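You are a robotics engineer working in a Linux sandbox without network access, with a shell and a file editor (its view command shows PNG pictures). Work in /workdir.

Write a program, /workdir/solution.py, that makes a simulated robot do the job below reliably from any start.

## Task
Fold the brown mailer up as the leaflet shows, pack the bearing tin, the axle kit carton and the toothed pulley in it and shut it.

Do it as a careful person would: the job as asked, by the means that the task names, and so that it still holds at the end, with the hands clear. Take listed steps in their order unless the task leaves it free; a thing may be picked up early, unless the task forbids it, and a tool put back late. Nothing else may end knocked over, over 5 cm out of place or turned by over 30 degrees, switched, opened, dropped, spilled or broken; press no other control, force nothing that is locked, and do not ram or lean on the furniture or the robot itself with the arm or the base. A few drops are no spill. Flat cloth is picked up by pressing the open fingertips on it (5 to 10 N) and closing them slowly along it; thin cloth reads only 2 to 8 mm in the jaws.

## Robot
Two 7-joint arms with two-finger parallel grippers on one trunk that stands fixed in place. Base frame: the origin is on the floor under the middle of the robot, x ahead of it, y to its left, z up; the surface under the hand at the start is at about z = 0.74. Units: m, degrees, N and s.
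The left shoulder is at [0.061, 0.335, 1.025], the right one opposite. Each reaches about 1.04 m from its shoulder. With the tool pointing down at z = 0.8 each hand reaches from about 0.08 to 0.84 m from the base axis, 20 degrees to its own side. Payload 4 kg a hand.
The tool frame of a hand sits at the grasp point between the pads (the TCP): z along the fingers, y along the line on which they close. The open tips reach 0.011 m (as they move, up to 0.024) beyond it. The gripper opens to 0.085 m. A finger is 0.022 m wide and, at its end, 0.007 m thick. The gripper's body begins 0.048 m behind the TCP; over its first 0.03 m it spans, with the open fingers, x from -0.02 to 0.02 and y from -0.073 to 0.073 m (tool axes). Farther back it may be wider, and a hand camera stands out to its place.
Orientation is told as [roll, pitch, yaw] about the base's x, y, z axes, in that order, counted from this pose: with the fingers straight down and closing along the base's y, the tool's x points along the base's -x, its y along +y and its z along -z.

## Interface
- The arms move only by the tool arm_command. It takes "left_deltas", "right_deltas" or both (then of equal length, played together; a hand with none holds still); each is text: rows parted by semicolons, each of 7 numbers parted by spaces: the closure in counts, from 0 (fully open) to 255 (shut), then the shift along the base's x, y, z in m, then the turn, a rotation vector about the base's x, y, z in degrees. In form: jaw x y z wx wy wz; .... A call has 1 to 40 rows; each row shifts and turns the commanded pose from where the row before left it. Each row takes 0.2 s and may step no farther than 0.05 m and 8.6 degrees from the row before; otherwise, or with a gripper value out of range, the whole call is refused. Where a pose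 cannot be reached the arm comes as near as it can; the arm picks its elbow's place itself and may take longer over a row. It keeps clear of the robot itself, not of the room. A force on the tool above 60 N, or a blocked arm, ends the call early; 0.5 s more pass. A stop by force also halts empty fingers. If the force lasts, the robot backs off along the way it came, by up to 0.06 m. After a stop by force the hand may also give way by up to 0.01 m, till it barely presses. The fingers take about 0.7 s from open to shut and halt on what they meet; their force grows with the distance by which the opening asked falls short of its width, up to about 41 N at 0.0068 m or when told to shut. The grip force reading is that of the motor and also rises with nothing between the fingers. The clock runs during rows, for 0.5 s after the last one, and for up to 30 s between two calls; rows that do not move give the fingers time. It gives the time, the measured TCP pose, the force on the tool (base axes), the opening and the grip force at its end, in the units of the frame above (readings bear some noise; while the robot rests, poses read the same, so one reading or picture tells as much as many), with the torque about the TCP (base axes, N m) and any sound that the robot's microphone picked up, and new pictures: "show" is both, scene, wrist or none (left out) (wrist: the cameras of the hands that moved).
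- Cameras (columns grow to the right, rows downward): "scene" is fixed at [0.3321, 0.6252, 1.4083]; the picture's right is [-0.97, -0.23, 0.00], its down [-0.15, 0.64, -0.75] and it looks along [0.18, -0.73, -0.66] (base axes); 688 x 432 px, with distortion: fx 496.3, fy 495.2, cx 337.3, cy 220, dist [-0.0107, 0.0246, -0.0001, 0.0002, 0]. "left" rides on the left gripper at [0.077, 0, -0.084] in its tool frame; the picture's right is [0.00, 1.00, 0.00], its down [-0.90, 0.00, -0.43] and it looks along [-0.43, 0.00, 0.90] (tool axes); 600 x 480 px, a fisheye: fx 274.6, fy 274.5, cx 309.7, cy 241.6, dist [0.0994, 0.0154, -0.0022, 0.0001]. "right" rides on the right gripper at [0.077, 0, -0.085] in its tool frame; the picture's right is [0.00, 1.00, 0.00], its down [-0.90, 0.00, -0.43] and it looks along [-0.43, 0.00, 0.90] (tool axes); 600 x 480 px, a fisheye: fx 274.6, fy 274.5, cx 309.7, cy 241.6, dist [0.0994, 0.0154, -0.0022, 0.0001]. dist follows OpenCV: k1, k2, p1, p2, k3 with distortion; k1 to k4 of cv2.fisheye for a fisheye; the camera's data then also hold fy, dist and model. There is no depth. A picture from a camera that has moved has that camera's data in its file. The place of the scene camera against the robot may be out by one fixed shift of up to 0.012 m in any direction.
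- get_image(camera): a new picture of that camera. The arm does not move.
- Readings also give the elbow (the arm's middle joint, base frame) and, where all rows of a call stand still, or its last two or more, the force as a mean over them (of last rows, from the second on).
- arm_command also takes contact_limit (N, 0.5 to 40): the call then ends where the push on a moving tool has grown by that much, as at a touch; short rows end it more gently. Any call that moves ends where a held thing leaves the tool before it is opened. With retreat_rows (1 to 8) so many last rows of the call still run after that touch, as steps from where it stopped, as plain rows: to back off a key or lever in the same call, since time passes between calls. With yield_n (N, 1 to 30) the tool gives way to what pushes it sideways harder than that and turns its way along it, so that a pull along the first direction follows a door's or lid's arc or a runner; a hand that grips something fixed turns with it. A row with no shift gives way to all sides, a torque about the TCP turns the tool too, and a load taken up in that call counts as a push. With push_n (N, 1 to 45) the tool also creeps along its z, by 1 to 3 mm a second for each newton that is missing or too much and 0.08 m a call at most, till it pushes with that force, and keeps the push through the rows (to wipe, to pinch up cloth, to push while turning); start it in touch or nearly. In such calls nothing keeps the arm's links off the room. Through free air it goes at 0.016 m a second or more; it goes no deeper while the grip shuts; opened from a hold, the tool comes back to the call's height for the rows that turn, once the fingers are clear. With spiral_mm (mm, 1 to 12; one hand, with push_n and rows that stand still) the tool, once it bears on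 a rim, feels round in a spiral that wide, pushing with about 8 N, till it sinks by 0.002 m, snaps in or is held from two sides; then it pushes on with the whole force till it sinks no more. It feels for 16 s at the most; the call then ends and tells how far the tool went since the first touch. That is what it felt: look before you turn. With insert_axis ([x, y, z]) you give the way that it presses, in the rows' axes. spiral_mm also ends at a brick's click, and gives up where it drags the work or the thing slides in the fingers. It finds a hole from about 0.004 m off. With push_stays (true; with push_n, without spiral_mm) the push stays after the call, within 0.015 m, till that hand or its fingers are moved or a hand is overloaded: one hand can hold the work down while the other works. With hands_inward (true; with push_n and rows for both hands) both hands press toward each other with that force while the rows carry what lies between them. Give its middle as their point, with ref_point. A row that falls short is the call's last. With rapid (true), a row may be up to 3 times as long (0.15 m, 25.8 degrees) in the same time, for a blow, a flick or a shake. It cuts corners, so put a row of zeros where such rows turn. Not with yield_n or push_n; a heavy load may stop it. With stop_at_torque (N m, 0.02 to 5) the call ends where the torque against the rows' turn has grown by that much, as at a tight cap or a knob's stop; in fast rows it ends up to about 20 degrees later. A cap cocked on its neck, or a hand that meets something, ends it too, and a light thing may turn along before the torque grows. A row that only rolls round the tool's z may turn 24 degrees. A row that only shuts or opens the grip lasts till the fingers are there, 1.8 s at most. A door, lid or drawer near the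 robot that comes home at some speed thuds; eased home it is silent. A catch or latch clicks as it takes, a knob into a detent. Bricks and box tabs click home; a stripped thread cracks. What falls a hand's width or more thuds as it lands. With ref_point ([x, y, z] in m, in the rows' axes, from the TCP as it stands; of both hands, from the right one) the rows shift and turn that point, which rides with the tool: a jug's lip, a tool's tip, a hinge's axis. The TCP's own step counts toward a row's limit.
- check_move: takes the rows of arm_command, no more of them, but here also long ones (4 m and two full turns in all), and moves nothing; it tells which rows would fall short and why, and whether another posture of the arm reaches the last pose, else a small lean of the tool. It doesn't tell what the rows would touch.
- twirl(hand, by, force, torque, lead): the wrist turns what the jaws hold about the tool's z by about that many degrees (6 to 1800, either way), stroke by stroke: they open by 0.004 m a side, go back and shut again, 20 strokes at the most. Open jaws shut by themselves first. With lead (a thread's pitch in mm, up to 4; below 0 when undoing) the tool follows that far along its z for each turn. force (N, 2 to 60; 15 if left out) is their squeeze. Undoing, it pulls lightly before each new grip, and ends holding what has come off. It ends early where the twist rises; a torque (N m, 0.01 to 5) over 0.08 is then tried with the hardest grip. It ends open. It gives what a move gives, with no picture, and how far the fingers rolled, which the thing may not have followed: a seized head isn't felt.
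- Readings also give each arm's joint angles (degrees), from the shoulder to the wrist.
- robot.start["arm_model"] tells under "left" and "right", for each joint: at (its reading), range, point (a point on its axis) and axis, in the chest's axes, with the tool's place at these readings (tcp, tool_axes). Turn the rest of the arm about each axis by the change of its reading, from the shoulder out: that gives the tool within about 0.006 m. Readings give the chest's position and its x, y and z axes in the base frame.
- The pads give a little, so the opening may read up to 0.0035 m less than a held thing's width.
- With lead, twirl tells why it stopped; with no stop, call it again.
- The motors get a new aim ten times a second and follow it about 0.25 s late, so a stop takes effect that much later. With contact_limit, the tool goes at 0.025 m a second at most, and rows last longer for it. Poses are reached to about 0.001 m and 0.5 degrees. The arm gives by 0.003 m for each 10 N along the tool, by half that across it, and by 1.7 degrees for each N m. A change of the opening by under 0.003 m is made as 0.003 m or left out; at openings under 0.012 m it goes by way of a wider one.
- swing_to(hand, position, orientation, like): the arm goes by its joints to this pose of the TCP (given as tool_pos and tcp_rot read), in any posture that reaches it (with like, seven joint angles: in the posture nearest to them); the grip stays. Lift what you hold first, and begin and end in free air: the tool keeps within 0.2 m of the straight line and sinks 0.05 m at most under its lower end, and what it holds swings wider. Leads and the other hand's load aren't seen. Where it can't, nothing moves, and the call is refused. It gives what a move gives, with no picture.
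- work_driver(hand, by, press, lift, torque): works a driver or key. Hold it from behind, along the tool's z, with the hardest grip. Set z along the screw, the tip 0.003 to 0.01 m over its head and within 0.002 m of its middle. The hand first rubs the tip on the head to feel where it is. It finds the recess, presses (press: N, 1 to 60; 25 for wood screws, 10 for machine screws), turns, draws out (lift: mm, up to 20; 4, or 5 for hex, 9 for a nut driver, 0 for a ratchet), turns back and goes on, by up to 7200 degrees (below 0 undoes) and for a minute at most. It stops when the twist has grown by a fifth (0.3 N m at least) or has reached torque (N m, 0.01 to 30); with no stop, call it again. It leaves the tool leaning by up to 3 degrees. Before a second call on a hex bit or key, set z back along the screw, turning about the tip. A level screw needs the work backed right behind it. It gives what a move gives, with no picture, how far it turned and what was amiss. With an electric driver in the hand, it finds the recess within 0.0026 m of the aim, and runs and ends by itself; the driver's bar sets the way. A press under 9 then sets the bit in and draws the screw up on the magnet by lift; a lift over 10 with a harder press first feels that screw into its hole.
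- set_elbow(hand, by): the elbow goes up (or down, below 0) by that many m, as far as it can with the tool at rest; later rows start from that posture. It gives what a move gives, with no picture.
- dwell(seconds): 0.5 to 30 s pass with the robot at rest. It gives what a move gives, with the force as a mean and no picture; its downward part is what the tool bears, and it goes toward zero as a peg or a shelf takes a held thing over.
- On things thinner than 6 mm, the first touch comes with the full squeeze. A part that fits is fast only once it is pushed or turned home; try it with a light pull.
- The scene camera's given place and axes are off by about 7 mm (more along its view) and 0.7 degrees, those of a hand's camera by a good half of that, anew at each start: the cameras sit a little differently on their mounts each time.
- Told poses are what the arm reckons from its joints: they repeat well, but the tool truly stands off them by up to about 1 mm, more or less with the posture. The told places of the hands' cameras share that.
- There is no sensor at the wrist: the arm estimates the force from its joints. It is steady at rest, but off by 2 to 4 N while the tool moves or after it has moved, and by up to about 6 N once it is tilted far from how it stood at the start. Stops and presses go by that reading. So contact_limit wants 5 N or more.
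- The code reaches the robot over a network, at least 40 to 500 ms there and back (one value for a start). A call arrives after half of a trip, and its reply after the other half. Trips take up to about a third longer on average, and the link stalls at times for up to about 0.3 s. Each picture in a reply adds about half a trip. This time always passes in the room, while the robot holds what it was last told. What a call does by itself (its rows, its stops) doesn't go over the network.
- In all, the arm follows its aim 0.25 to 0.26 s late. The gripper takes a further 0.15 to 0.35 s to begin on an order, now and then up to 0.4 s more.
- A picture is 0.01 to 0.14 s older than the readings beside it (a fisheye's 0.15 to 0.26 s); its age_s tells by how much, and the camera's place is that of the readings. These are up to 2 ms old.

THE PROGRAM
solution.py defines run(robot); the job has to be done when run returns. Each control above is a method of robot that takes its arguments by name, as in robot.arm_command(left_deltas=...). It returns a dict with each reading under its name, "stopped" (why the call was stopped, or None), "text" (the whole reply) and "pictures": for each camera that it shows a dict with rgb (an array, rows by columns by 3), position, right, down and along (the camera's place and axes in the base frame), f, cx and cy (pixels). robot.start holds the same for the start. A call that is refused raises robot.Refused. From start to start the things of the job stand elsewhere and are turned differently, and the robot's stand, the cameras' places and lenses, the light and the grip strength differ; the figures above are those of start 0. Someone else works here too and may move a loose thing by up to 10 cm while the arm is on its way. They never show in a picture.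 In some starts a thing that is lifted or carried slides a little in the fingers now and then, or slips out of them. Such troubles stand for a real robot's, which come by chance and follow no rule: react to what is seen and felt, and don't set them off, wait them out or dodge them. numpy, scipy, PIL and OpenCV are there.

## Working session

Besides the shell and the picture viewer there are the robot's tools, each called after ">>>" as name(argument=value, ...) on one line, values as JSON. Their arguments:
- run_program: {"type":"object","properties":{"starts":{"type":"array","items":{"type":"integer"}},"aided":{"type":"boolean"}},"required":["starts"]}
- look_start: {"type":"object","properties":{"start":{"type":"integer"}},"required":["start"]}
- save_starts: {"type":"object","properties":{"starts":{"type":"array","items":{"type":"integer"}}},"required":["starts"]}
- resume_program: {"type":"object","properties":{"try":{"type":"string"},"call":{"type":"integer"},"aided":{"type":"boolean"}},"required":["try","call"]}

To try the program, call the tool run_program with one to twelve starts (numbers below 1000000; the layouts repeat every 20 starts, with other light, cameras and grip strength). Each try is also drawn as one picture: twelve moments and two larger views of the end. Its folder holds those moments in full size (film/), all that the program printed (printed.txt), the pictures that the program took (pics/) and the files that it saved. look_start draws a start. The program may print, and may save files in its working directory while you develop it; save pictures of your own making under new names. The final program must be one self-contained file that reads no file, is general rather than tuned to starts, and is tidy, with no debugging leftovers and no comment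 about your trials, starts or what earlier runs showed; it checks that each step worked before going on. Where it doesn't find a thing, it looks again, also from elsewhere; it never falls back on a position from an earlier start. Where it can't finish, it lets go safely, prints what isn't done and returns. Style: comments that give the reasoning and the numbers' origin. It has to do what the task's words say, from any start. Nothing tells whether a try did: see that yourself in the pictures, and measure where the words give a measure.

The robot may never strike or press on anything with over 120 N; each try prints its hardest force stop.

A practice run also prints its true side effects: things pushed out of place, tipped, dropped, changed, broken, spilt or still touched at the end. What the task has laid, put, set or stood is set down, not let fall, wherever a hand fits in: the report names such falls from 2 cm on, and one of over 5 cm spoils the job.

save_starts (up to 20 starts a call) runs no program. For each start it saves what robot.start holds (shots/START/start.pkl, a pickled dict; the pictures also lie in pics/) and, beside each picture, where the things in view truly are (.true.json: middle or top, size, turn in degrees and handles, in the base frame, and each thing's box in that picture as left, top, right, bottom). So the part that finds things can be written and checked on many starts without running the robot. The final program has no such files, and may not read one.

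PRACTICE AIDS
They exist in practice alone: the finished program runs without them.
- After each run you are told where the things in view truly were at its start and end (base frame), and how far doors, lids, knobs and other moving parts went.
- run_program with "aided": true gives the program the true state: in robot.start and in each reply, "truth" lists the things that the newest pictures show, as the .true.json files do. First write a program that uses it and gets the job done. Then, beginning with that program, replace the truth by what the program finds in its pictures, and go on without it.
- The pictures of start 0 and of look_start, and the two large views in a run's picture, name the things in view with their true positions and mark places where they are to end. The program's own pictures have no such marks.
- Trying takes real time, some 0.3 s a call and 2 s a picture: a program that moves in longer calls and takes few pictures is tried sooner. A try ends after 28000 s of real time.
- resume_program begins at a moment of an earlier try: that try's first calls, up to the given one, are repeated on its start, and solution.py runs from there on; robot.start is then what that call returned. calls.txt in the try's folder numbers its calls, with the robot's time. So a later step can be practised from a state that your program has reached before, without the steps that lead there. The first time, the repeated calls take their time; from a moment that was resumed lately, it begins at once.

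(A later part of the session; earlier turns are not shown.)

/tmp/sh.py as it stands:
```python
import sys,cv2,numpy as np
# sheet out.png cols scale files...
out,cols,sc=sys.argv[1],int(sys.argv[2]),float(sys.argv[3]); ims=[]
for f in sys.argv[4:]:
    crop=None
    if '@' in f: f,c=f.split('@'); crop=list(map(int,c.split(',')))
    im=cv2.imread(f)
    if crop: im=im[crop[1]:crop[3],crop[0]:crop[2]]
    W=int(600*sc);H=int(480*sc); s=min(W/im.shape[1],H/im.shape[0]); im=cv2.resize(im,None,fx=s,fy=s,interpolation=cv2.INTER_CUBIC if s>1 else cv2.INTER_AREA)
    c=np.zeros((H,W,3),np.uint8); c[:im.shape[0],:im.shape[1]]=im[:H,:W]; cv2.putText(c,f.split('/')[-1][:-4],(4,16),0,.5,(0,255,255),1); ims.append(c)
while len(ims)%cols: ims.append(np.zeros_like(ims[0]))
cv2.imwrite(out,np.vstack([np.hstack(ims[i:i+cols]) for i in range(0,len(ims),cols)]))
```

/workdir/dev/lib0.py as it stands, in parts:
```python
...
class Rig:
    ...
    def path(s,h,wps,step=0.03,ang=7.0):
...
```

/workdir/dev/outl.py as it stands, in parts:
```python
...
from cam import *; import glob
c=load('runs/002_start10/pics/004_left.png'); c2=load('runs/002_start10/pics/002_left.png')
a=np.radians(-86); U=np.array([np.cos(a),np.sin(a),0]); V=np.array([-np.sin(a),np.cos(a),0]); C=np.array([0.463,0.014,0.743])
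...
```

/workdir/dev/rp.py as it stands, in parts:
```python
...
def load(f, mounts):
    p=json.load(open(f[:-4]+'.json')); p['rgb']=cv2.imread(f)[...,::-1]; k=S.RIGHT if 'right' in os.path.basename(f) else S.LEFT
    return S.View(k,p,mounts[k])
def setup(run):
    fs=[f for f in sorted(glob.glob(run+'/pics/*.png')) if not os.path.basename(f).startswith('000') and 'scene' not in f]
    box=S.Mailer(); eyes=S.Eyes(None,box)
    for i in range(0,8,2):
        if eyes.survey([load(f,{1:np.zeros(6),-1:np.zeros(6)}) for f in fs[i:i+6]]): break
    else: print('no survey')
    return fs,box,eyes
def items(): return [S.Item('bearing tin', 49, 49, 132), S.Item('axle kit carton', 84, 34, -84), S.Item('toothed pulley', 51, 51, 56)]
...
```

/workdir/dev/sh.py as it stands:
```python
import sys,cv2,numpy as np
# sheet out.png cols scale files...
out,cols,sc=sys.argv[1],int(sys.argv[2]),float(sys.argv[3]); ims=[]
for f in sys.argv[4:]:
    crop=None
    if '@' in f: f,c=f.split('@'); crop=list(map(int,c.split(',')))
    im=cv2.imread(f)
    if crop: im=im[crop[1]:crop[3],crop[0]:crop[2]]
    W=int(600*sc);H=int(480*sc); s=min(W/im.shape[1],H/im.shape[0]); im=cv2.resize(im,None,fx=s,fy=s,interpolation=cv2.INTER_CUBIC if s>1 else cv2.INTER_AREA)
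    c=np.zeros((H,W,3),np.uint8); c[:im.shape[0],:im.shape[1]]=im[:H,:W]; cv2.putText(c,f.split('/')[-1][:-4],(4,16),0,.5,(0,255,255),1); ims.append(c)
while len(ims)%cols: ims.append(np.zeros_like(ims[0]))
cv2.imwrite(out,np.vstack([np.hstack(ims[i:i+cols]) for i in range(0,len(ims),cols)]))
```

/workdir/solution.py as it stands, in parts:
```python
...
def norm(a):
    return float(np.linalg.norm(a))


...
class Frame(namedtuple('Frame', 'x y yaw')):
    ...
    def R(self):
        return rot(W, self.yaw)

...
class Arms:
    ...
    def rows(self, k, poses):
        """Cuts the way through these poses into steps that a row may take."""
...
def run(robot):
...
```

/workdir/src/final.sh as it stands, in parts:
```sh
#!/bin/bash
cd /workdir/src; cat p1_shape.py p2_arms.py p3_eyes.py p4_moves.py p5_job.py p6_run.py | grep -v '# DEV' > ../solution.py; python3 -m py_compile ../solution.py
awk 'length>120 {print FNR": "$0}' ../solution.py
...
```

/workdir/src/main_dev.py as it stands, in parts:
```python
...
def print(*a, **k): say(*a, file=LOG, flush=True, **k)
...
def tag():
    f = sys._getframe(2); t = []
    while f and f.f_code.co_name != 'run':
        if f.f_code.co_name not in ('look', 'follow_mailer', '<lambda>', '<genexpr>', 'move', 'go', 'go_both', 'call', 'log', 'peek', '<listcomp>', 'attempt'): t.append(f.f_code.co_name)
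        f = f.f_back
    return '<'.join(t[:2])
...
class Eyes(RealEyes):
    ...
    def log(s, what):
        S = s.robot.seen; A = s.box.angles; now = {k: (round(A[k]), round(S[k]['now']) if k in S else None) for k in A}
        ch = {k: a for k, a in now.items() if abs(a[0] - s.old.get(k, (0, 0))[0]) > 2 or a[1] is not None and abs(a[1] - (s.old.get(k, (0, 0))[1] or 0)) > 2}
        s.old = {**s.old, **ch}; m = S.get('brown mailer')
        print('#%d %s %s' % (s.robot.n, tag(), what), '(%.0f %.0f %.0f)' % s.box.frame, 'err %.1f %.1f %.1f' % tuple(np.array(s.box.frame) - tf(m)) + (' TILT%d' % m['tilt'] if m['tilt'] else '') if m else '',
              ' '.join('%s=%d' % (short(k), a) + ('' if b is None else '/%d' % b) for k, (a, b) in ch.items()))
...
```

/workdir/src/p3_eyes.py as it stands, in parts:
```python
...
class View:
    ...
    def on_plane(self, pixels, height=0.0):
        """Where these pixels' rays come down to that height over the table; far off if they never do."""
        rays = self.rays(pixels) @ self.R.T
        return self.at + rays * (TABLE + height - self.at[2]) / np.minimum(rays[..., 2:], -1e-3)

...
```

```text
truly, parts that move: brown mailer right front ear turns from 90 (shut) to 0 (open) degrees: -0 at the start, -0 to 0.7 on the way, 0.7 at the end; brown mailer left back ear turns from 90 (shut) to 0 (open) degrees: 0 at the start, -19.9 to 0.1 on the way, -8.5 at the end; brown mailer back wall turns from 90 (shut) to 0 (open) degrees: -0 at the start, -0 to 144.9 on the way, 83.8 at the end; brown mailer right wall top turns from 90 (shut) to 0 (open) degrees: 0 at the start, 0 to 0 on the way, 0 at the end; brown mailer right inner wall turns from 90 (shut) to 0 (open) degrees: 0 at the start, 0 to 0 on the way, 0 at the end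; brown mailer right outer wall turns from 90 (shut) to 0 (open) degrees: -0 at the start, -0 to 0.6 on the way, 0 at the end; brown mailer front wall turns from 90 (shut) to 0 (open) degrees: 0 at the start, 0 to 0.2 on the way, 0 at the end; brown mailer left outer wall turns from 90 (shut) to 0 (open) degrees: -0 at the start, -2.1 to 0.1 on the way, 0 at the end
Beginning a step again: the mailer does not look as it should.
Beginning a step again: the mailer does not look as it should.
Beginning a step again: the mailer does not look as it should.
Stopped: the mailer does not look as it should. Not done: raise the front wall, fold the right ears in, fold the left ears in, roll the right side wall in, roll the left side wall in, pack the bearing tin, pack the axle kit carton, pack the toothed pulley, fold the tuck flap, fold the right lid wing, fold the left lid wing, shut the lid.

start 93: the program ran to its end; ended at 957 s after 342 calls; force stops 0; side effects: none; picture: runs/051_start93/film.png
truly, at the start (base frame, m): brown mailer middle [0.516, -0.08, 0.741], turned -69.0 degrees; bearing tin middle [0.513, 0.253, 0.748], turned -98.0 degrees; brown mailer inside top [0.52, -0.079, 0.743], turned -69.0 degrees; axle kit carton middle [0.455, -0.354, 0.748], turned 129.0 degrees; toothed pulley middle [0.565, -0.364, 0.748], turned -86.0 degrees; brown mailer left wall top middle [0.46, 0.071, 0.741], turned to 0.0 degrees (shut 90.0, open 0.0); brown mailer left outer wall middle [0.473, 0.035, 0.741], turned to -0.0 degrees (shut 90.0, open 0.0); brown mailer left inner wall middle [0.447, 0.105, 0.741], turned to 0.0 degrees (shut 90.0, open 0.0); brown mailer left front ear middle [0.394, -0.009, 0.741], turned to -0.0 degrees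 (shut 90.0, open 0.0); brown mailer left back ear middle [0.562, 0.055, 0.741], turned to 0.0 degrees (shut 90.0, open 0.0); brown mailer front wall middle [0.432, -0.112, 0.741], turned to 0.0 degrees (shut 90.0, open 0.0); brown mailer back wall middle [0.602, -0.048, 0.741], turned to -0.0 degrees (shut 90.0, open 0.0); brown mailer left lid wing middle [0.649, 0.079, 0.741], turned to 0.0 degrees (shut 90.0, open 0.0); brown mailer lid middle [0.685, -0.016, 0.741], turned to -0.0 degrees (shut 90.0, open 0.0); brown mailer right inner wall middle [0.586, -0.265, 0.741], turned to 0.0 degrees (shut 90.0, open 0.0); brown mailer right front ear middle [0.471, -0.215, 0.741], turned to -0.0 degrees (shut 90.0, open 0.0)
truly, at the end (base frame, m): brown mailer left wall top middle [0.475, 0.072, 0.81], turned to 91.5 degrees (shut 90.0, open 0.0); brown mailer right wall top middle [0.469, -0.098, 0.811], turned to 89.1 degrees (shut 90.0, open 0.0); brown mailer left outer wall middle [0.475, 0.075, 0.776], turned to 89.6 degrees (shut 90.0, open 0.0); brown mailer left lid wing middle [0.476, 0.063, 0.783], turned to 91.4 degrees (shut 90.0, open 0.0); brown mailer left inner wall middle [0.474, 0.068, 0.776], turned to 87.9 degrees (shut 90.0, open 0.0); brown mailer right outer wall middle [0.469, -0.102, 0.776], turned to 89.6 degrees (shut 90.0, open 0.0); brown mailer right inner wall middle [0.469, -0.094, 0.777], turned to 90.3 degrees (shut 90.0, open 0.0); brown mailer right lid wing middle [0.471, -0.089, 0.783], turned to 92.5 degrees (shut 90.0, open 0.0); brown mailer lid middle [0.472, -0.013, 0.808], turned to 91.5 degrees (shut 90.0, open 0.0); brown mailer front wall middle [0.415, -0.011, 0.776], turned to 89.4 degrees (shut 90.0, open 0.0);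 brown mailer back wall middle [0.528, -0.015, 0.776], turned to 90.9 degrees (shut 90.0, open 0.0)
truly, parts that move: brown mailer left wall top turns from 90 (shut) to 0 (open) degrees: 0 at the start, -0.4 to 98.9 on the way, 91.5 at the end; brown mailer left outer wall turns from 90 (shut) to 0 (open) degrees: -0 at the start, -1.4 to 90.4 on the way, 89.6 at the end; brown mailer left inner wall turns from 90 (shut) to 0 (open) degrees: 0 at the start, 0 to 108.4 on the way, 87.9 at the end; brown mailer left front ear turns from 90 (shut) to 0 (open) degrees: -0 at the start, -19 to 165.5 on the way, 89.7 at the end; brown mailer left back ear turns from 90 (shut) to 0 (open) degrees: 0 at the start, -21 to 163.2 on the way, 89.7 at the end; brown mailer front wall turns from 90 (shut) to 0 (open) degrees: 0 at the start, 0 to 144.9 on the way, 89.4 at the end; brown mailer back wall turns from 90 (shut) to 0 (open) degrees: -0 at the start, -0.2 to 145.3 on the way, 90.9 at the end; brown mailer left lid wing turns from 90 (shut) to 0 (open) degrees: 0 at the start, 0 to 154.6 on the way, 91.4 at the end
The mailer is folded, packed and shut.

start 94: the program ran to its end; ended at 852 s after 351 calls; force stops 0; side effects: none; picture: runs/051_start94/film.png
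truly, at the start (base frame, m): brown mailer middle [0.426, 0.103, 0.741], turned -153.0 degrees; bearing tin middle [0.352, 0.383, 0.748], turned -80.0 degrees; brown mailer inside top [0.428, 0.1, 0.743], turned -153.0 degrees; axle kit carton middle [0.305, -0.26, 0.748], turned -63.0 degrees; toothed pulley middle [0.42, -0.258, 0.748], turned -111.0 degrees; brown mailer tuck flap middle [0.546, -0.134, 0.741], turned to -0.0 degrees (shut 90.0, open 0.0); brown mailer lid middle [0.507, -0.058, 0.741], turned to -0.0 degrees (shut 90.0, open 0.0); brown mailer right lid wing middle [0.416, -0.104, 0.741], turned to 0.0 degrees (shut 90.0, open 0.0); brown mailer left lid wing middle [0.599, -0.011, 0.741], turned to 0.0 degrees (shut 90.0, open 0.0); brown mailer back wall middle [0.467, 0.022, 0.741], turned to -0.0 degrees (shut 90.0, open 0.0); brown mailer left front ear middle [0.484, 0.233, 0.741], turned to -0.0 degrees (shut 90.0, open 0.0); brown mailer right back ear middle [0.368, -0.026, 0.741], turned to 0.0 degrees (shut 90.0, open 0.0); brown mailer left outer wall middle [0.536, 0.159, 0.741], turned to -0.0 degrees (shut 90.0, open 0.0); brown mailer left wall top middle [0.569, 0.176, 0.741], turned to 0.0 degrees (shut 90.0, open 0.0); brown mailer front wall middle [0.385, 0.184, 0.741], turned to 0.0 degrees (shut 90.0, open 0.0); brown mailer left inner wall middle [0.603, 0.193, 0.741], turned to 0.0 degrees (shut 90.0, open 0.0)
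truly, at the end (base frame, m): brown mailer left wall top middle [0.478, 0.073, 0.81], turned to 90.8 degrees (shut 90.0, open 0.0); brown mailer right wall top middle [0.467, -0.097, 0.811], turned to 89.4 degrees (shut 90.0, open 0.0); brown mailer left outer wall middle [0.479, 0.077, 0.776], turned to 89.6 degrees (shut 90.0, open 0.0); brown mailer left lid wing middle [0.48, 0.065, 0.783], turned to 91.1 degrees (shut 90.0, open 0.0); brown mailer left inner wall middle [0.478, 0.07, 0.776], turned to 88.6 degrees (shut 90.0, open 0.0); brown mailer right outer wall middle [0.467, -0.1, 0.776], turned to 89.6 degrees (shut 90.0, open 0.0); brown mailer right lid wing middle [0.469, -0.088, 0.783], turned to 90.6 degrees (shut 90.0, open 0.0); brown mailer right inner wall middle [0.467, -0.093, 0.777], turned to 90.0 degrees (shut 90.0, open 0.0); brown mailer lid middle [0.473, -0.012, 0.808], turned to 91.5 degrees (shut 90.0, open 0.0); brown mailer tuck flap middle [0.419, -0.008, 0.775], turned to 88.1 degrees (shut 90.0, open 0.0); brown mailer front wall middle [0.416, -0.008, 0.776], turned to 89.4 degrees (shut 90.0, open 0.0); brown mailer back wall middle [0.529, -0.015, 0.776], turned to 90.9 degrees (shut 90.0, open 0.0); mailer leaflet middle [0.837, 0.004, 0.873], turned -83.0 degrees
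truly, parts that move: brown mailer tuck flap turns from 90 (shut) to 0 (open) degrees: -0 at the start, -0.1 to 119.4 on the way, 88.1 at the end; brown mailer lid turns from 90 (shut) to 0 (open) degrees: -0 at the start, -1 to 91.5 on the way, 91.5 at the end; brown mailer right lid wing turns from 90 (shut) to 0 (open) degrees: 0 at the start, 0 to 153.1 on the way, 90.6 at the end; brown mailer left lid wing turns from 90 (shut) to 0 (open) degrees: 0 at the start, 0 to 154.5 on the way, 91.1 at the end; brown mailer back wall turns from 90 (shut) to 0 (open) degrees: -0 at the start, -0 to 145 on the way, 90.9 at the end; brown mailer left front ear turns from 90 (shut) to 0 (open) degrees: -0 at the start, -18.9 to 167.3 on the way, 89.8 at the end; brown mailer right back ear turns from 90 (shut) to 0 (open) degrees: 0 at the start, -24.7 to 158.4 on the way, 89.5 at the end; brown mailer left outer wall turns from 90 (shut) to 0 (open) degrees: -0 at the start, -2.2 to 90.4 on the way, 89.6 at the end
The mailer is folded, packed and shut.

start 95: the program ran to its end; ended at 947 s after 354 calls; force stops 0; side effects: none; picture: runs/051_start95/film.png
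truly, at the start (base frame, m): brown mailer middle [0.364, 0.019, 0.741], turned -122.0 degrees; bearing tin middle [0.35, 0.292, 0.748], turned -97.0 degrees; brown mailer inside top [0.368, 0.017, 0.743], turned -122.0 degrees; axle kit carton middle [0.298, -0.279, 0.748], turned 173.0 degrees; toothed pulley middle [0.428, -0.317, 0.748], turned -102.0 degrees; brown mailer right lid wing middle [0.462, -0.164, 0.741], turned to 0.0 degrees (shut 90.0, open 0.0); brown mailer left inner wall middle [0.471, 0.187, 0.741], turned to 0.0 degrees (shut 90.0, open 0.0); brown mailer left wall top middle [0.451, 0.155, 0.741], turned to 0.0 degrees (shut 90.0, open 0.0); brown mailer tuck flap middle [0.589, -0.123, 0.741], turned to -0.0 degrees (shut 90.0, open 0.0); brown mailer lid middle [0.517, -0.077, 0.741], turned to -0.0 degrees (shut 90.0, open 0.0); brown mailer left outer wall middle [0.43, 0.123, 0.741], turned to -0.0 degrees (shut 90.0, open 0.0); brown mailer right back ear middle [0.381, -0.122, 0.741], turned to 0.0 degrees (shut 90.0, open 0.0); brown mailer left back ear middle [0.499, 0.064, 0.741], turned to 0.0 degrees (shut 90.0, open 0.0); brown mailer left front ear middle [0.348, 0.16, 0.741], turned to -0.0 degrees (shut 90.0, open 0.0); brown mailer back wall middle [0.441, -0.03, 0.741], turned to -0.0 degrees (shut 90.0, open 0.0); brown mailer left lid wing middle [0.572, 0.009, 0.741], turned to 0.0 degrees (shut 90.0, open 0.0)
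truly, at the end (base frame, m): brown mailer left wall top middle [0.481, 0.07, 0.81], turned to 93.3 degrees (shut 90.0, open 0.0); brown mailer right wall top middle [0.474, -0.1, 0.81], turned to 90.6 degrees (shut 90.0, open 0.0); brown mailer left outer wall middle [0.481, 0.073, 0.776], turned to 89.6 degrees (shut 90.0, open 0.0); brown mailer left lid wing middle [0.482, 0.061, 0.783], turned to 91.6 degrees (shut 90.0, open 0.0); brown mailer left inner wall middle [0.481, 0.066, 0.776], turned to 86.1 degrees (shut 90.0, open 0.0); brown mailer right outer wall middle [0.474, -0.103, 0.776], turned to 89.6 degrees (shut 90.0, open 0.0); brown mailer right lid wing middle [0.476, -0.091, 0.783], turned to 91.6 degrees (shut 90.0, open 0.0); brown mailer right inner wall middle [0.474, -0.096, 0.776], turned to 88.8 degrees (shut 90.0, open 0.0); brown mailer lid middle [0.478, -0.015, 0.808], turned to 91.4 degrees (shut 90.0, open 0.0); brown mailer front wall middle [0.421, -0.013, 0.776], turned to 89.4 degrees (shut 90.0, open 0.0); brown mailer back wall middle [0.533, -0.017, 0.776], turned to 91.0 degrees (shut 90.0, open 0.0); mailer leaflet middle [0.854, -0.078, 0.873], turned -96.0 degrees
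truly, parts that move: brown mailer right lid wing turns from 90 (shut) to 0 (open) degrees: 0 at the start, 0 to 154.5 on the way, 91.6 at the end; brown mailer left inner wall turns from 90 (shut) to 0 (open) degrees: 0 at the start, 0 to 108.5 on the way, 86.1 at the end; brown mailer left wall top turns from 90 (shut) to 0 (open) degrees: 0 at the start, -0.3 to 99 on the way, 93.3 at the end; brown mailer tuck flap turns from 90 (shut) to 0 (open) degrees: -0 at the start, -0 to 120.1 on the way, 88.2 at the end; brown mailer lid turns from 90 (shut) to 0 (open) degrees: -0 at the start, -1.1 to 91.4 on the way, 91.4 at the end; brown mailer left outer wall turns from 90 (shut) to 0 (open) degrees: -0 at the start, -2.3 to 90.4 on the way, 89.6 at the end; brown mailer right back ear turns from 90 (shut) to 0 (open) degrees: 0 at the start, -25.5 to 159 on the way, 89.5 at the end; brown mailer left back ear turns from 90 (shut) to 0 (open) degrees: 0 at the start, -18.6 to 165.6 on the way, 90 at the end
The mailer is folded, packed and shut.
```

```bash
cd /workdir; for s in 91 92; do ls runs/051_start$s/pics | grep png | sed 's/_right.png/R/;s/_left.png/L/' | tr '\n' ' '; echo; done; sed -n 60,128p runs/051_start92/calls.txt | sed 's/ s arm_command/a/;s/ s get_image/I/' | tr '\n' '|'
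```

```text
000L 000R 000_scene.png 005R 006L 009R 010L 013R 014L 018L 021L 030L 034R 035L 042R 043L 044R 045L 048R 049L 052R 053L 073L 078R 079L 082R 083L 085R 086L 090R 091L 110L 119R 120L 122R 123L 125R 126L 130R 131L 138R 139L 140R 141L 149R 150L 153R 154L 157R 158L 161R 162L 169R 170L 171R 172L 179R 180L 186R 187L 190R 191L 194R 195L 220R 221L 222R 223L 225R 226L 228R 229L 255R 256L 257R 258L 260L 265R 271R 272L 275R 277R 278L 280R 285L 292R 293L 295L 297R 298L 300R 305L 311R 312L 315R 317R 318L 320R 322R 324R 333R 334L 336R 337L 339R 341R 343R 352R 353L 354R 355L 357L 359L 368R 369L 370R 371L 373L 375L 384R 385L 386R 387L 389L 391L 400R 401L 402R 403L 405L 407L 416R 417L 
000L 000R 000_scene.png 005R 006L 009R 010L 013R 014L 018R 027R 030R 038R 041R 050R 054R 055L 062R 063L 065R 066L 069R 070L 073R 074L 095L 100R 101L 103R 104L 107R 108L 111R 113L 118R 119L 121R 122L 125R 126L 131R 132L 135R 136L 139R 140L 145R 146L 148R 149L 152R 153L 
60 116.2a|61 118.1a|62 126.5a|63 129.1a|64 130.2a|65 133.1a|66 134.4a|67 135.7a|68 137.4a|69 144.3a|70 165.0 s dwell|71 168.4a|72 169.4a|73 171.7a|74 171.9I|75 173.9a|76 175.8a|77 178.1a|78 178.3I|79 178.7I|80 182.6a|81 182.8I|82 183.2I|83 188.4a|84 188.6I|85 189.0I|86 191.0a|87 192.8a|88 193.0I|89 193.3I|90 197.4a|91 201.8a|92 203.3a|93 203.5I|94 203.9I|95 209.3a|96 209.5I|97 209.9I|98 211.8a|99 213.5a|100 213.7I|101 214.1I|102 218.2a|103 222.6a|104 224.1a|105 224.3I|106 224.7I|107 230.2a|108 230.4I|109 230.9I|110 233.1a|111 234.8a|112 235.0I|113 235.3I|114 238.5a|115 240.2a|116 244.6a|117 244.8I|118 245.2I|119 250.5a|120 250.7I|121 251.1I|122 253.2a|123 254.9a|124 255.1I|125 255.4I|126 258.8a|127 260.4a|128 264.9a|
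```

```bash
cd /workdir; P=runs/051_start92/pics; Q=runs/051_start91/pics; python3 dev/sh.py /tmp/a.png 3 0.8 $P/111_right.png $P/113_left.png $P/104_left.png $Q/368_right.png $Q/369_left.png $Q/416_right.png
```

```text
(no output)
```

View /tmp/a.png

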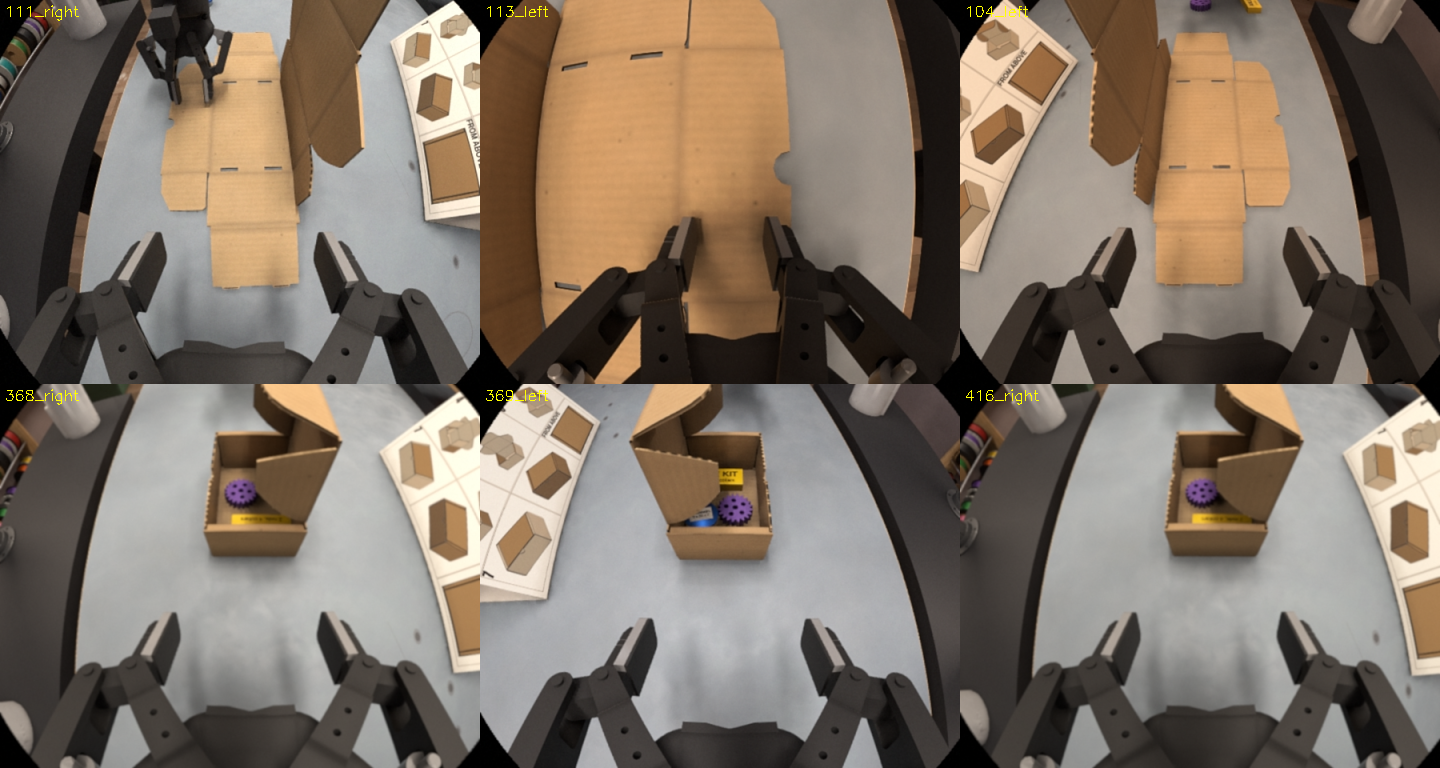

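```bash
cd /workdir; cat src/dry.py; ls dev/looks.py; cat dev/looks.py
```

```text
"""dry run on a mock robot with mock eyes: dry.py START FIRST LAST"""
import sys,pickle,json,types; sys.path[:0]=['/workdir/dev']
import numpy as np, clear as C
from scipy.spatial.transform import Rotation as Rot
from scipy.spatial import cKDTree
S=types.ModuleType('S'); exec(compile(''.join(open('/workdir/src/'+f).read() for f in('p1_shape.py','p2_arms.py','p3_eyes.py','p4_moves.py','p5_job.py')),'sol','exec'),S.__dict__)
short=lambda k:''.join(w[0] for w in k.split()).upper() if ' ' in k else k
N=int(sys.argv[1]); first=int(sys.argv[2]); last=int(sys.argv[3]); T={}
for c in ('scene','left','right'): T.update({x['name']:x for x in json.load(open(f'/workdir/shots/{N}/pics/000_{c}.true.json'))['things']})
tf=lambda n:S.Frame(1000*T[n]['centre'][0],1000*T[n]['centre'][1],T[n]['yaw'])
class Eyes:
    def __init__(s,robot,box): s.box=box; s.table_edge=240; s.leaflet_x=760; s.n=0
    def pictures(s,hands=S.SIDE): m.t+=1.2*len(hands); return list(hands)
    def survey(s,v): s.box.frame=tf('brown mailer'); return True
    def find_item(s,i,v,floor=0):
        if floor: sl=S.SLOTS[i.name]; s.n+=1; d=OFF if s.n%2 else(0,0); i.frame=S.Frame(*s.box.frame.to_base([sl.u+d[0],sl.v+d[1],0])[:2],0)
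        i.frame=i.frame or tf(i.name); return True
    def spot_item(s,i,v,floor=0): return s.box.frame.origin
    def follow_mailer(s,v,c): return True
    def peek(s): pass
    def tab(s,*a): pass
    latest=[]
    def choose_shape(s,v,sh): s.box.angles.update(sh[SHAPE])
SHAPE=int(sys.argv[5]) if len(sys.argv)>5 else 0
OFF=eval(sys.argv[4]) if len(sys.argv)>4 else (0,0)
S.Eyes=Eyes
class Mock:
    Refused=KeyError
    def __init__(s):
        s.start=pickle.load(open(f'/workdir/shots/{N}/start.pkl','rb')); s.t=0
        s.p={h:np.array(s.start[h+'_tool_pos']) for h in ('left','right')}; s.R={h:Rot.from_euler('xyz',s.start[h+'_tcp_rot'],degrees=True).as_matrix()@S.STRAIGHT_DOWN for h in s.p}; s.g={h:85. for h in s.p}
    def pose(s,h): return S.Pose(1000*s.p[h]+s.R[h][:,2]*S.reach(s.g[h]),s.R[h],s.g[h])
    def read(s):
        r={'stopped':None,'text':'heard: click','time_s':s.t}
        for h in s.p: r.update({h+'_tool_pos':s.p[h],h+'_tcp_rot':Rot.from_matrix(s.R[h]@S.STRAIGHT_DOWN).as_euler('xyz',degrees=True),h+'_finger_gap':s.g[h]/1000,h+'_wrist_force':[0,0,0],h+'_grasp_force':0,h+'_joint angles':[0]*7})
        return r
    def dwell(s,seconds):
        s.t+=seconds; r=s.read()
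        if seconds==.5: r['left_finger_gap']=r['right_finger_gap']=.0095
        return r
    def swing_to(s,hand,position,orientation,like): s.p[hand]=np.array(position); s.R[hand]=Rot.from_euler('xyz',orientation,degrees=True).as_matrix()@S.STRAIGHT_DOWN; return s.read()
    def arm_command(s,left_deltas=None,right_deltas=None,**kw):
        f=sys._getframe(1); st=[]
        while f.f_code.co_name!='<module>':
            if f.f_code.co_name not in('move','go','go_both','<lambda>','attempt','call'): st.append(f.f_code.co_name)
            f=f.f_back
        rows={h:[list(map(float,r.split())) for r in d.split(';')] for h,d in (('left',left_deltas),('right',right_deltas)) if d}
        n=len(next(iter(rows.values()))); worst={}; s.t+=.2*n+.8
        def note(key,val,txt):
            if key not in worst or val<worst[key][0]: worst[key]=(val,txt)
        for i in range(n):
            for h,v in rows.items():
                if st[:2]==['bear_down','press_lid']: s.p[h][2]-=.003
                r=v[i]; assert np.linalg.norm(r[1:4])<=.05 and np.linalg.norm(r[4:])<=8.6,r
                s.p[h]=s.p[h]+r[1:4]; s.R[h]=Rot.from_rotvec(np.radians(r[4:])).as_matrix()@s.R[h]; s.g[h]=min(85,85.2*(1-r[0]/255))
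            F=job.box.frame or S.Frame(2000,0,0); P={h:s.pose(h).in_frame(F) for h in s.p}
            for h in rows:
                k=1 if h=='right' else -1; d=S.stretch(k,s.pose(h)); hd=S.heading_of(k,s.R[h])
                if d<260 or d>705: note(h[0]+' stretch',d,'%.0f'%d)
                if hd<-15 or hd>290: note(h[0]+' heading',hd,'%.0f'%hd)
                if P[h].tip[2]<330 and st[0]!='square_up':
                    for d,part,thing in C.clearance(P[h],job.box.angles):
                        if d<7 and (part not in('pad','back') or st[0] in('put_in','drag','withdraw','lies_inside') and thing!='table'): note(h[0]+' '+short(thing),d,'%.0f/%s@%d'%(d,part,i))
            if np.linalg.norm(P['left'].tip-P['right'].tip)<450:
                d=cKDTree(np.vstack(list(C.world(P['left']).values()))).query(np.vstack(list(C.world(P['right']).values()))[::3])[0].min()
                if d<30: note('HANDS',d,'%.0f@%d'%(d,i))
        if worst: print('  ','<'.join(st[:2]),n,' '.join(k+'='+v[1] for k,v in worst.items()))
        r=s.read()
        if 'raise_wall' in st and s.g['right']<2: r['right_finger_gap']=.0032
        if st[0] in('take_front_wall','fold_tuck_flap'):
            for h in rows: r[h+'_finger_gap']=max(r[h+'_finger_gap'],.0032)
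        if st[0]=='hold_side':
            for h in rows: r[h+'_finger_gap']=max(r[h+'_finger_gap'],.0095)
        if st[0] in('pick','park','put_in'):
            for h in rows: r[h+'_finger_gap']+=.009*(s.g[h]<45)
        return r
m=Mock(); job=S.Job(m)
for i,(name,step) in enumerate(job.steps()):
    if i==first>1:
        job.box.frame=job.workplace
        for it,p in zip(job.items,((420,370,0),(430,-400,0),(540,-370,0))): it.frame=S.Frame(*p)
        A=job.box.angles
        if first>=4: A.update({'back wall':84,'front wall':86})
        if first>=6: A.update({n:95 for n in S.PANELS if 'ear' in n}); A.update({'back wall':86,'front wall':72})
        if first>=8: A.update({n:90 for n in S.PANELS if 'ear' in n or 'wall' in n}); A['lid']=2
    if i==0 or first<=i<=last: print('==',name); step()
print('time',m.t)
dev/looks.py
"""sheet of look_NNN.pkl pictures: looks.py out cols scale run:n:k ..."""
import sys,pickle,cv2,numpy as np
def sheet(ims,out,cols,sc):
    T=[]
    for name,a in ims:
        a=cv2.resize(a,(int(600*sc),int(a.shape[0]*600*sc/a.shape[1])),interpolation=cv2.INTER_AREA)
        b=np.zeros((int(480*sc),int(600*sc),3),np.uint8); b[:a.shape[0]]=a[:b.shape[0]]
        cv2.putText(b,name,(3,14),0,0.45,(0,255,255),1); T.append(b)
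    while len(T)%cols: T.append(T[0]*0)
    cv2.imwrite(out,np.vstack([np.hstack(T[i:i+cols]) for i in range(0,len(T),cols)]))
if __name__=='__main__':
    import glob
    ims=[]
    for s in sys.argv[4:]:
        r,n,k=s.split(':'); d=pickle.load(open(glob.glob('/workdir/runs/%03d_*/look_%03d.pkl'%(int(r),int(n)))[0],'rb'))
        ims.append((s,dict(d['pics'])[int(k)]['rgb'][...,::-1]))
    sheet(ims,sys.argv[1],int(sys.argv[2]),float(sys.argv[3]))
```

```bash
cd /workdir; cat > dev/replay.py <<'P'
"""replay.py RUNDIR... : runs the try's own solution.py on a mock arm with its saved pictures; dumps looks.pkl"""
import sys,pickle,json,types,glob,os,re,cv2,numpy as np
from scipy.spatial.transform import Rotation as Rot
np.set_printoptions(precision=1, suppress=True, linewidth=200)
short=lambda k:''.join(w[0] for w in k.split()).upper() if ' ' in k else k
class End(BaseException): pass
def picture(f):
    p=json.load(open(f[:-4]+'.json')); p['rgb']=cv2.imread(f)[...,::-1]; p['file']=f; return p
def stack():
    f=sys._getframe(2); st=[]
    while f and f.f_code.co_name!='replay':
        if f.f_code.co_name not in('move','go','go_both','<lambda>','attempt','call','look','<genexpr>','<listcomp>'): st.append(f.f_code.co_name)
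        f=f.f_back
    return st
def replay(run):
    S=types.ModuleType('S'); exec(compile(open(os.environ.get('SOL',run+'/solution.py')).read(),'sol','exec'),S.__dict__)
    out=[]; say=lambda *a: out.append(' '.join(map(str,a))); S.print=say
    files=[f for f in sorted(glob.glob(run+'/pics/*.png')) if 'scene' not in f and '/000' not in f]
    at=[1000*np.array(json.load(open(f[:-4]+'.json'))['position']) for f in files]
    class Mock:
        Refused=KeyError
        def __init__(s):
            s.p={'left':np.array([.44,.12,1.06]),'right':np.array([.45,-.3,1.05])}; s.R={h:S.STRAIGHT_DOWN for h in s.p}; s.g={h:85. for h in s.p}; s.i=0; s.start=s.read()
        def read(s):
            r={'stopped':None,'text':'heard: click'}
            for h in s.p: r.update({h+'_tool_pos':s.p[h],h+'_tcp_rot':Rot.from_matrix(s.R[h]@S.STRAIGHT_DOWN).as_euler('xyz',degrees=True),h+'_finger_gap':s.g[h]/1000,h+'_wrist_force':[0,0,0],h+'_joint angles':[0]*7})
            return r
        def get_image(s,camera):
            c=1000*s.p[camera]+s.R[camera]@[77,0,-84]
            for i in [*range(s.i,min(len(files),s.i+2)),*range(s.i+2,min(len(files),s.i+30)),*range(s.i-1,s.i-8,-1)]:
                if camera in os.path.basename(files[i]) and np.linalg.norm(at[i]-c)<30:
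                    if i!=s.i: say('   (jump %d)'%(i-s.i))
                    s.back=getattr(s,'back',0)+(i<s.i)
                    if s.back>12: raise End
                    s.i=max(s.i,i+1); return {'pictures':{camera:picture(files[i])}}
            raise End
        def dwell(s,seconds):
            r=s.read()
            if seconds==.5: r['left_finger_gap']=r['right_finger_gap']=.0095
            return r
        def swing_to(s,hand,position,orientation,like): s.p[hand]=np.array(position); s.R[hand]=Rot.from_euler('xyz',orientation,degrees=True).as_matrix()@S.STRAIGHT_DOWN; return s.read()
        def arm_command(s,left_deltas=None,right_deltas=None,**kw):
            st=stack(); rows={h:[list(map(float,r.split())) for r in d.split(';')] for h,d in (('left',left_deltas),('right',right_deltas)) if d}
            for h,v in rows.items():
                for r in v:
                    if st[:2]==['bear_down','press_lid']: s.p[h][2]-=.003
                    s.p[h]=s.p[h]+r[1:4]; s.R[h]=Rot.from_rotvec(np.radians(r[4:])).as_matrix()@s.R[h]; s.g[h]=min(85,85.2*(1-r[0]/255))
            r=s.read()
            if 'raise_wall' in st and s.g['right']<2: r['right_finger_gap']=.0032
            for h in rows:
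                if st[0] in('take_front_wall','fold_tuck_flap'): r[h+'_finger_gap']=max(r[h+'_finger_gap'],.0032)
                if st[0]=='hold_side': r[h+'_finger_gap']=max(r[h+'_finger_gap'],.0095)
                if st[0] in('pick','park','put_in'): r[h+'_finger_gap']+=.009*(s.g[h]<45)
            return r
    looks=[]; Real=S.Eyes
    class Eyes(Real):
        def match(s,views,frame,creases):
            r=Real.match(s,views,frame,creases); s.best=min(s.best,r[0]); return r
        def follow_mailer(s,views,creases):
            b=dict(files=[v.lens['file'] for v in views],frame=tuple(s.box.frame),angles=dict(s.box.angles),creases=creases,mounts=s.mounts,bounds=(s.table_edge,s.leaflet_x),tag='<'.join(stack()[:2]))
            s.best=9; ok=Real.follow_mailer(s,views,creases); A=s.box.angles
            b.update(ok=ok,fit=s.best,frame2=tuple(s.box.frame),angles2=dict(A)); looks.append(b)
            say(os.path.basename(b['files'][0])[:3],b['tag'],'%s%.1f%%'%('' if ok else 'LOST ',100*s.best),'(%.0f %.0f %.0f)'%s.box.frame,*['%s=%.0f'%(short(k),A[k]) for k in A if k in creases or abs(A[k]-b['angles'][k])>3])
            return ok
    S.Eyes=Eyes
    try: S.run(Mock())
    except End: say('(replay ended)')
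    pickle.dump(looks,open(run+'/looks.pkl','wb')); open(run+'/replay.txt','w').write('\n'.join(out)+'\n')
    return run,len(looks),out[-1][:60]
if __name__=='__main__':
    from multiprocessing import Pool
    with Pool(2) as p:
        for r in p.imap(replay,sys.argv[1:]): print(*r,flush=True)
P
export OMP_NUM_THREADS=1; time python3 dev/replay.py runs/051_start91 runs/051_start92 runs/051_start88; tail -24 runs/051_start91/replay.txt; cat runs/051_start92/replay.txt; grep -B3 -A4 LOST runs/051_start88/replay.txt
```

```text
runs/051_start91 67 Stopped: the left lid wing does not stay in. Not done: fold 
runs/051_start92 19 Stopped: the mailer does not look as it should. Not done: ra
runs/051_start88 60 The mailer is folded, packed and shut.
339 hold_side<fold_wing 0.0% (464 7 -95)
341 hold_side<fold_wing 0.0% (465 7 -95)
343 fold_wing<run 0.0% (464 10 -95) lid=2
352 fold_wing<run 0.0% (464 9 -95) lid=-2 RLW=94
354 get_ready<fold_wing 0.0% (464 9 -95) lid=-3 LLW=-0
357 hold_side<fold_wing 0.0% (464 8 -95)
359 fold_wing<run 0.0% (463 7 -95) lid=0
368 fold_wing<run 0.0% (463 8 -94) lid=-2 LLW=79
Beginning a step again: the left lid wing does not stay in.
370 get_ready<fold_wing 0.0% (463 8 -94) lid=-2 LLW=78
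373 hold_side<fold_wing 0.0% (463 7 -95)
375 fold_wing<run 0.0% (463 5 -94) lid=-1
384 fold_wing<run 0.0% (462 6 -94) lid=-2 LLW=78
Beginning a step again: the left lid wing does not stay in.
386 get_ready<fold_wing 0.0% (462 6 -94) lid=-2 LLW=78
389 hold_side<fold_wing 0.0% (462 5 -94)
391 fold_wing<run 0.0% (462 4 -94) lid=-1
400 fold_wing<run 0.0% (461 5 -93) lid=-2 LLW=81
Beginning a step again: the left lid wing does not stay in.
402 get_ready<fold_wing 0.0% (462 4 -93) lid=-2 LLW=79
405 hold_side<fold_wing 0.0% (462 4 -93)
407 fold_wing<run 0.0% (461 3 -93) lid=-1
416 fold_wing<run 0.0% (462 3 -93) lid=-2 LLW=79
Stopped: the left lid wing does not stay in. Not done: fold the left lid wing, shut the lid.
054 square_up<run 1.6% (493 151 -32)
062 square_up<run 0.1% (428 -1 -88)
065 get_ready<raise_wall 0.1% (428 -1 -88) BW=-0 RBE=0 LBE=-1
069 hold_down<take_ear 0.6% (428 -1 -88)
073 take_ear<raise_wall 0.3% (429 -3 -88)
095 raise_wall<run 0.1% (430 -3 -88)
100 raise_wall<run 0.1% (468 -1 -88) BW=86 RBE=2 LBE=-9
103 get_ready<raise_wall 0.1% (468 -1 -88) FW=-0 RFE=2 LFE=-0
107 hold_down<take_ear 1.2% (468 0 -88)
111 take_ear<raise_wall LOST 117.6% (468 0 -88)
Beginning a step again: the mailer does not look as it should.
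118 get_ready<raise_wall 0.1% (468 -2 -88) FW=-1 RFE=1 LFE=0
121 hold_down<take_ear 1.1% (468 -1 -88)
125 take_ear<raise_wall LOST 129.1% (468 -1 -88)
Beginning a step again: the mailer does not look as it should.
131 get_ready<raise_wall 0.1% (469 -3 -88) FW=-1 RFE=2 LFE=0
135 hold_down<take_ear 1.2% (469 -2 -88)
139 take_ear<raise_wall LOST 124.4% (469 -2 -88)
Beginning a step again: the mailer does not look as it should.
145 get_ready<raise_wall 0.1% (469 -3 -88) FW=-1 RFE=1 LFE=-0
148 hold_down<take_ear 1.2% (469 -3 -88)
152 take_ear<raise_wall LOST 154.8% (469 -3 -88)
Stopped: the mailer does not look as it should. Not done: raise the front wall, fold the right ears in, fold the left ears in, roll the right side wall in, roll the left side wall in, pack the bearing tin, pack the axle kit carton, pack the toothed pulley, fold the tuck flap, fold the right lid wing, fold the left lid wing, shut the lid.
078 raise_wall<run 1.1% (459 1 -91) BW=86 RBE=-1 LBE=-9
082 get_ready<raise_wall 0.1% (458 1 -91) FW=-1 RFE=-0 LFE=-1
085 hold_down<take_ear 0.9% (458 2 -91)
090 take_ear<raise_wall LOST 20.4% (458 2 -91)
Beginning a step again: the mailer does not look as it should.
096 get_ready<raise_wall 0.2% (459 0 -91) FW=-1 RFE=0 LFE=-1
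099 hold_down<take_ear 0.9% (459 1 -91)
104 take_ear<raise_wall 2.5% (459 -1 -90)
real	2m32.474s
user	4m15.141s
sys	0m4.235s
```

```bash
cd /workdir; export OMP_NUM_THREADS=1; (python3 dev/replay.py runs/051_start8[45679] runs/051_start9[0345] runs/050_start* runs/043_start* > /tmp/replay.out 2>&1 &) ; cat > /tmp/c.py <<'P'
import sys; sys.path.insert(0,'/workdir/dev')
from rp import *
ims=[]
for f in sys.argv[1:]:
    v=load(f,{1:np.zeros(6),-1:np.zeros(6)}); im=cv2.imread(f)
    rgb=cv2.GaussianBlur(np.float32(im[...,::-1]),(0,0),.7)+4; red,blue,light=np.log(rgb[...,0]/rgb[...,1]),np.log(rgb[...,2]/rgb[...,1]),rgb.mean(2)
    x,y=np.moveaxis(v.on_plane(v.pixels)[...,:2],-1,0); ahead=(abs(x-500)<150)&(abs(y)<600); grey=ahead&(abs(red-blue+.1)<.3)&(abs(red+blue)<.3)&(light>70)
    print(f[-26:],grey.sum(),'ref %.2f %.2f'%((red-v.red).mean(),(blue-v.blue).mean()),'%.0f'%(light/v.light).mean(), np.histogram((red-blue)[light>70],np.arange(-.4,1.21,.1))[0]//100)
    m=im//3; m[v.card]=(0,128,255); m[v.table]=(255,255,255); m[grey]=(0,255,0); ims.append(np.vstack([im,m])[::2,::2])
cv2.imwrite('/tmp/a.png',np.hstack(ims))
P
P=runs/051_start92/pics; Q=runs/051_start88/pics; python3 /tmp/c.py $P/104_left.png $P/108_left.png $P/113_left.png $Q/083_left.png $Q/091_left.png
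```

```text
_start92/pics/104_left.png 39469 ref 0.07 -0.07 150 [  0   0   0   1   0 916 144 103  37  29 361  90 191   3   0   0]
_start92/pics/108_left.png 9372 ref 0.06 -0.07 149 [  0   0   0   0   0 511  55  17  10  21 621 190  72  85   0   0]
_start92/pics/113_left.png 343 ref 0.29 -0.39 151 [  0   0   0   0   0 534  17  14   7  14 725 377  39  64   0   0]
_start88/pics/083_left.png 55209 ref 0.01 -0.02 192 [   0    0    0   27 1230  415   97   77  299   81   83  126    1    0    0    0]
_start88/pics/091_left.png 1181 ref 0.07 -0.07 78 [  0   0   0   0 736  26  17  20 618 556  27 134 153   0   0   0]
```

View /tmp/a.png

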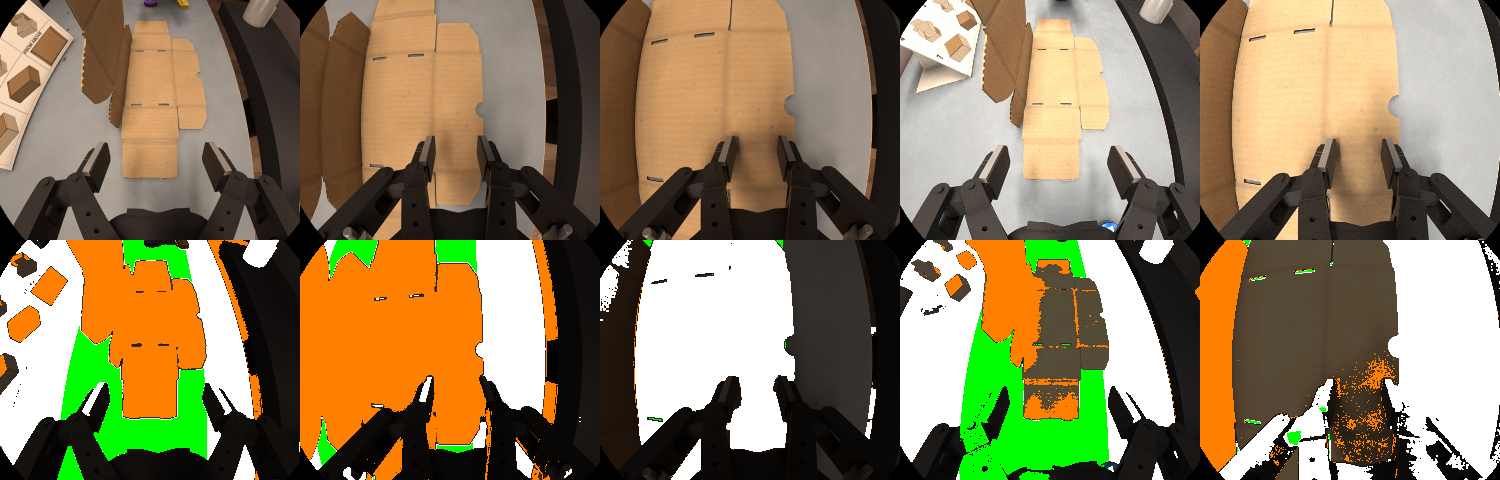

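>>> save_starts(starts=[1000,1001,1002,1003,1004,1005,1006,1007,1008,1009,1010,1011,1012,1013,1014,1015,1016,1017,1018,1019])

```text
shots/1000: start.pkl, pics/000_scene.true.json, pics/000_right.true.json, pics/000_left.true.json
shots/1001: start.pkl, pics/000_scene.true.json, pics/000_right.true.json, pics/000_left.true.json
shots/1002: start.pkl, pics/000_scene.true.json, pics/000_right.true.json, pics/000_left.true.json
shots/1003: start.pkl, pics/000_scene.true.json, pics/000_right.true.json, pics/000_left.true.json
shots/1004: start.pkl, pics/000_scene.true.json, pics/000_right.true.json, pics/000_left.true.json
shots/1005: start.pkl, pics/000_scene.true.json, pics/000_right.true.json, pics/000_left.true.json
shots/1006: start.pkl, pics/000_scene.true.json, pics/000_right.true.json, pics/000_left.true.json
shots/1007: start.pkl, pics/000_scene.true.json, pics/000_right.true.json, pics/000_left.true.json
shots/1008: start.pkl, pics/000_scene.true.json, pics/000_right.true.json, pics/000_left.true.json
shots/1009: start.pkl, pics/000_scene.true.json, pics/000_right.true.json, pics/000_left.true.json
shots/1010: start.pkl, pics/000_scene.true.json, pics/000_right.true.json, pics/000_left.true.json
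shots/1011: start.pkl, pics/000_scene.true.json, pics/000_right.true.json, pics/000_left.true.json
shots/1012: start.pkl, pics/000_scene.true.json, pics/000_right.true.json, pics/000_left.true.json
shots/1013: start.pkl, pics/000_scene.true.json, pics/000_right.true.json, pics/000_left.true.json
shots/1014: start.pkl, pics/000_scene.true.json, pics/000_right.true.json, pics/000_left.true.json
shots/1015: start.pkl, pics/000_scene.true.json, pics/000_right.true.json, pics/000_left.true.json
shots/1016: start.pkl, pics/000_scene.true.json, pics/000_right.true.json, pics/000_left.true.json
shots/1017: start.pkl, pics/000_scene.true.json, pics/000_right.true.json, pics/000_left.true.json
shots/1018: start.pkl, pics/000_scene.true.json, pics/000_right.true.json, pics/000_left.true.json
shots/1019: start.pkl, pics/000_scene.true.json, pics/000_right.true.json, pics/000_left.true.json
```

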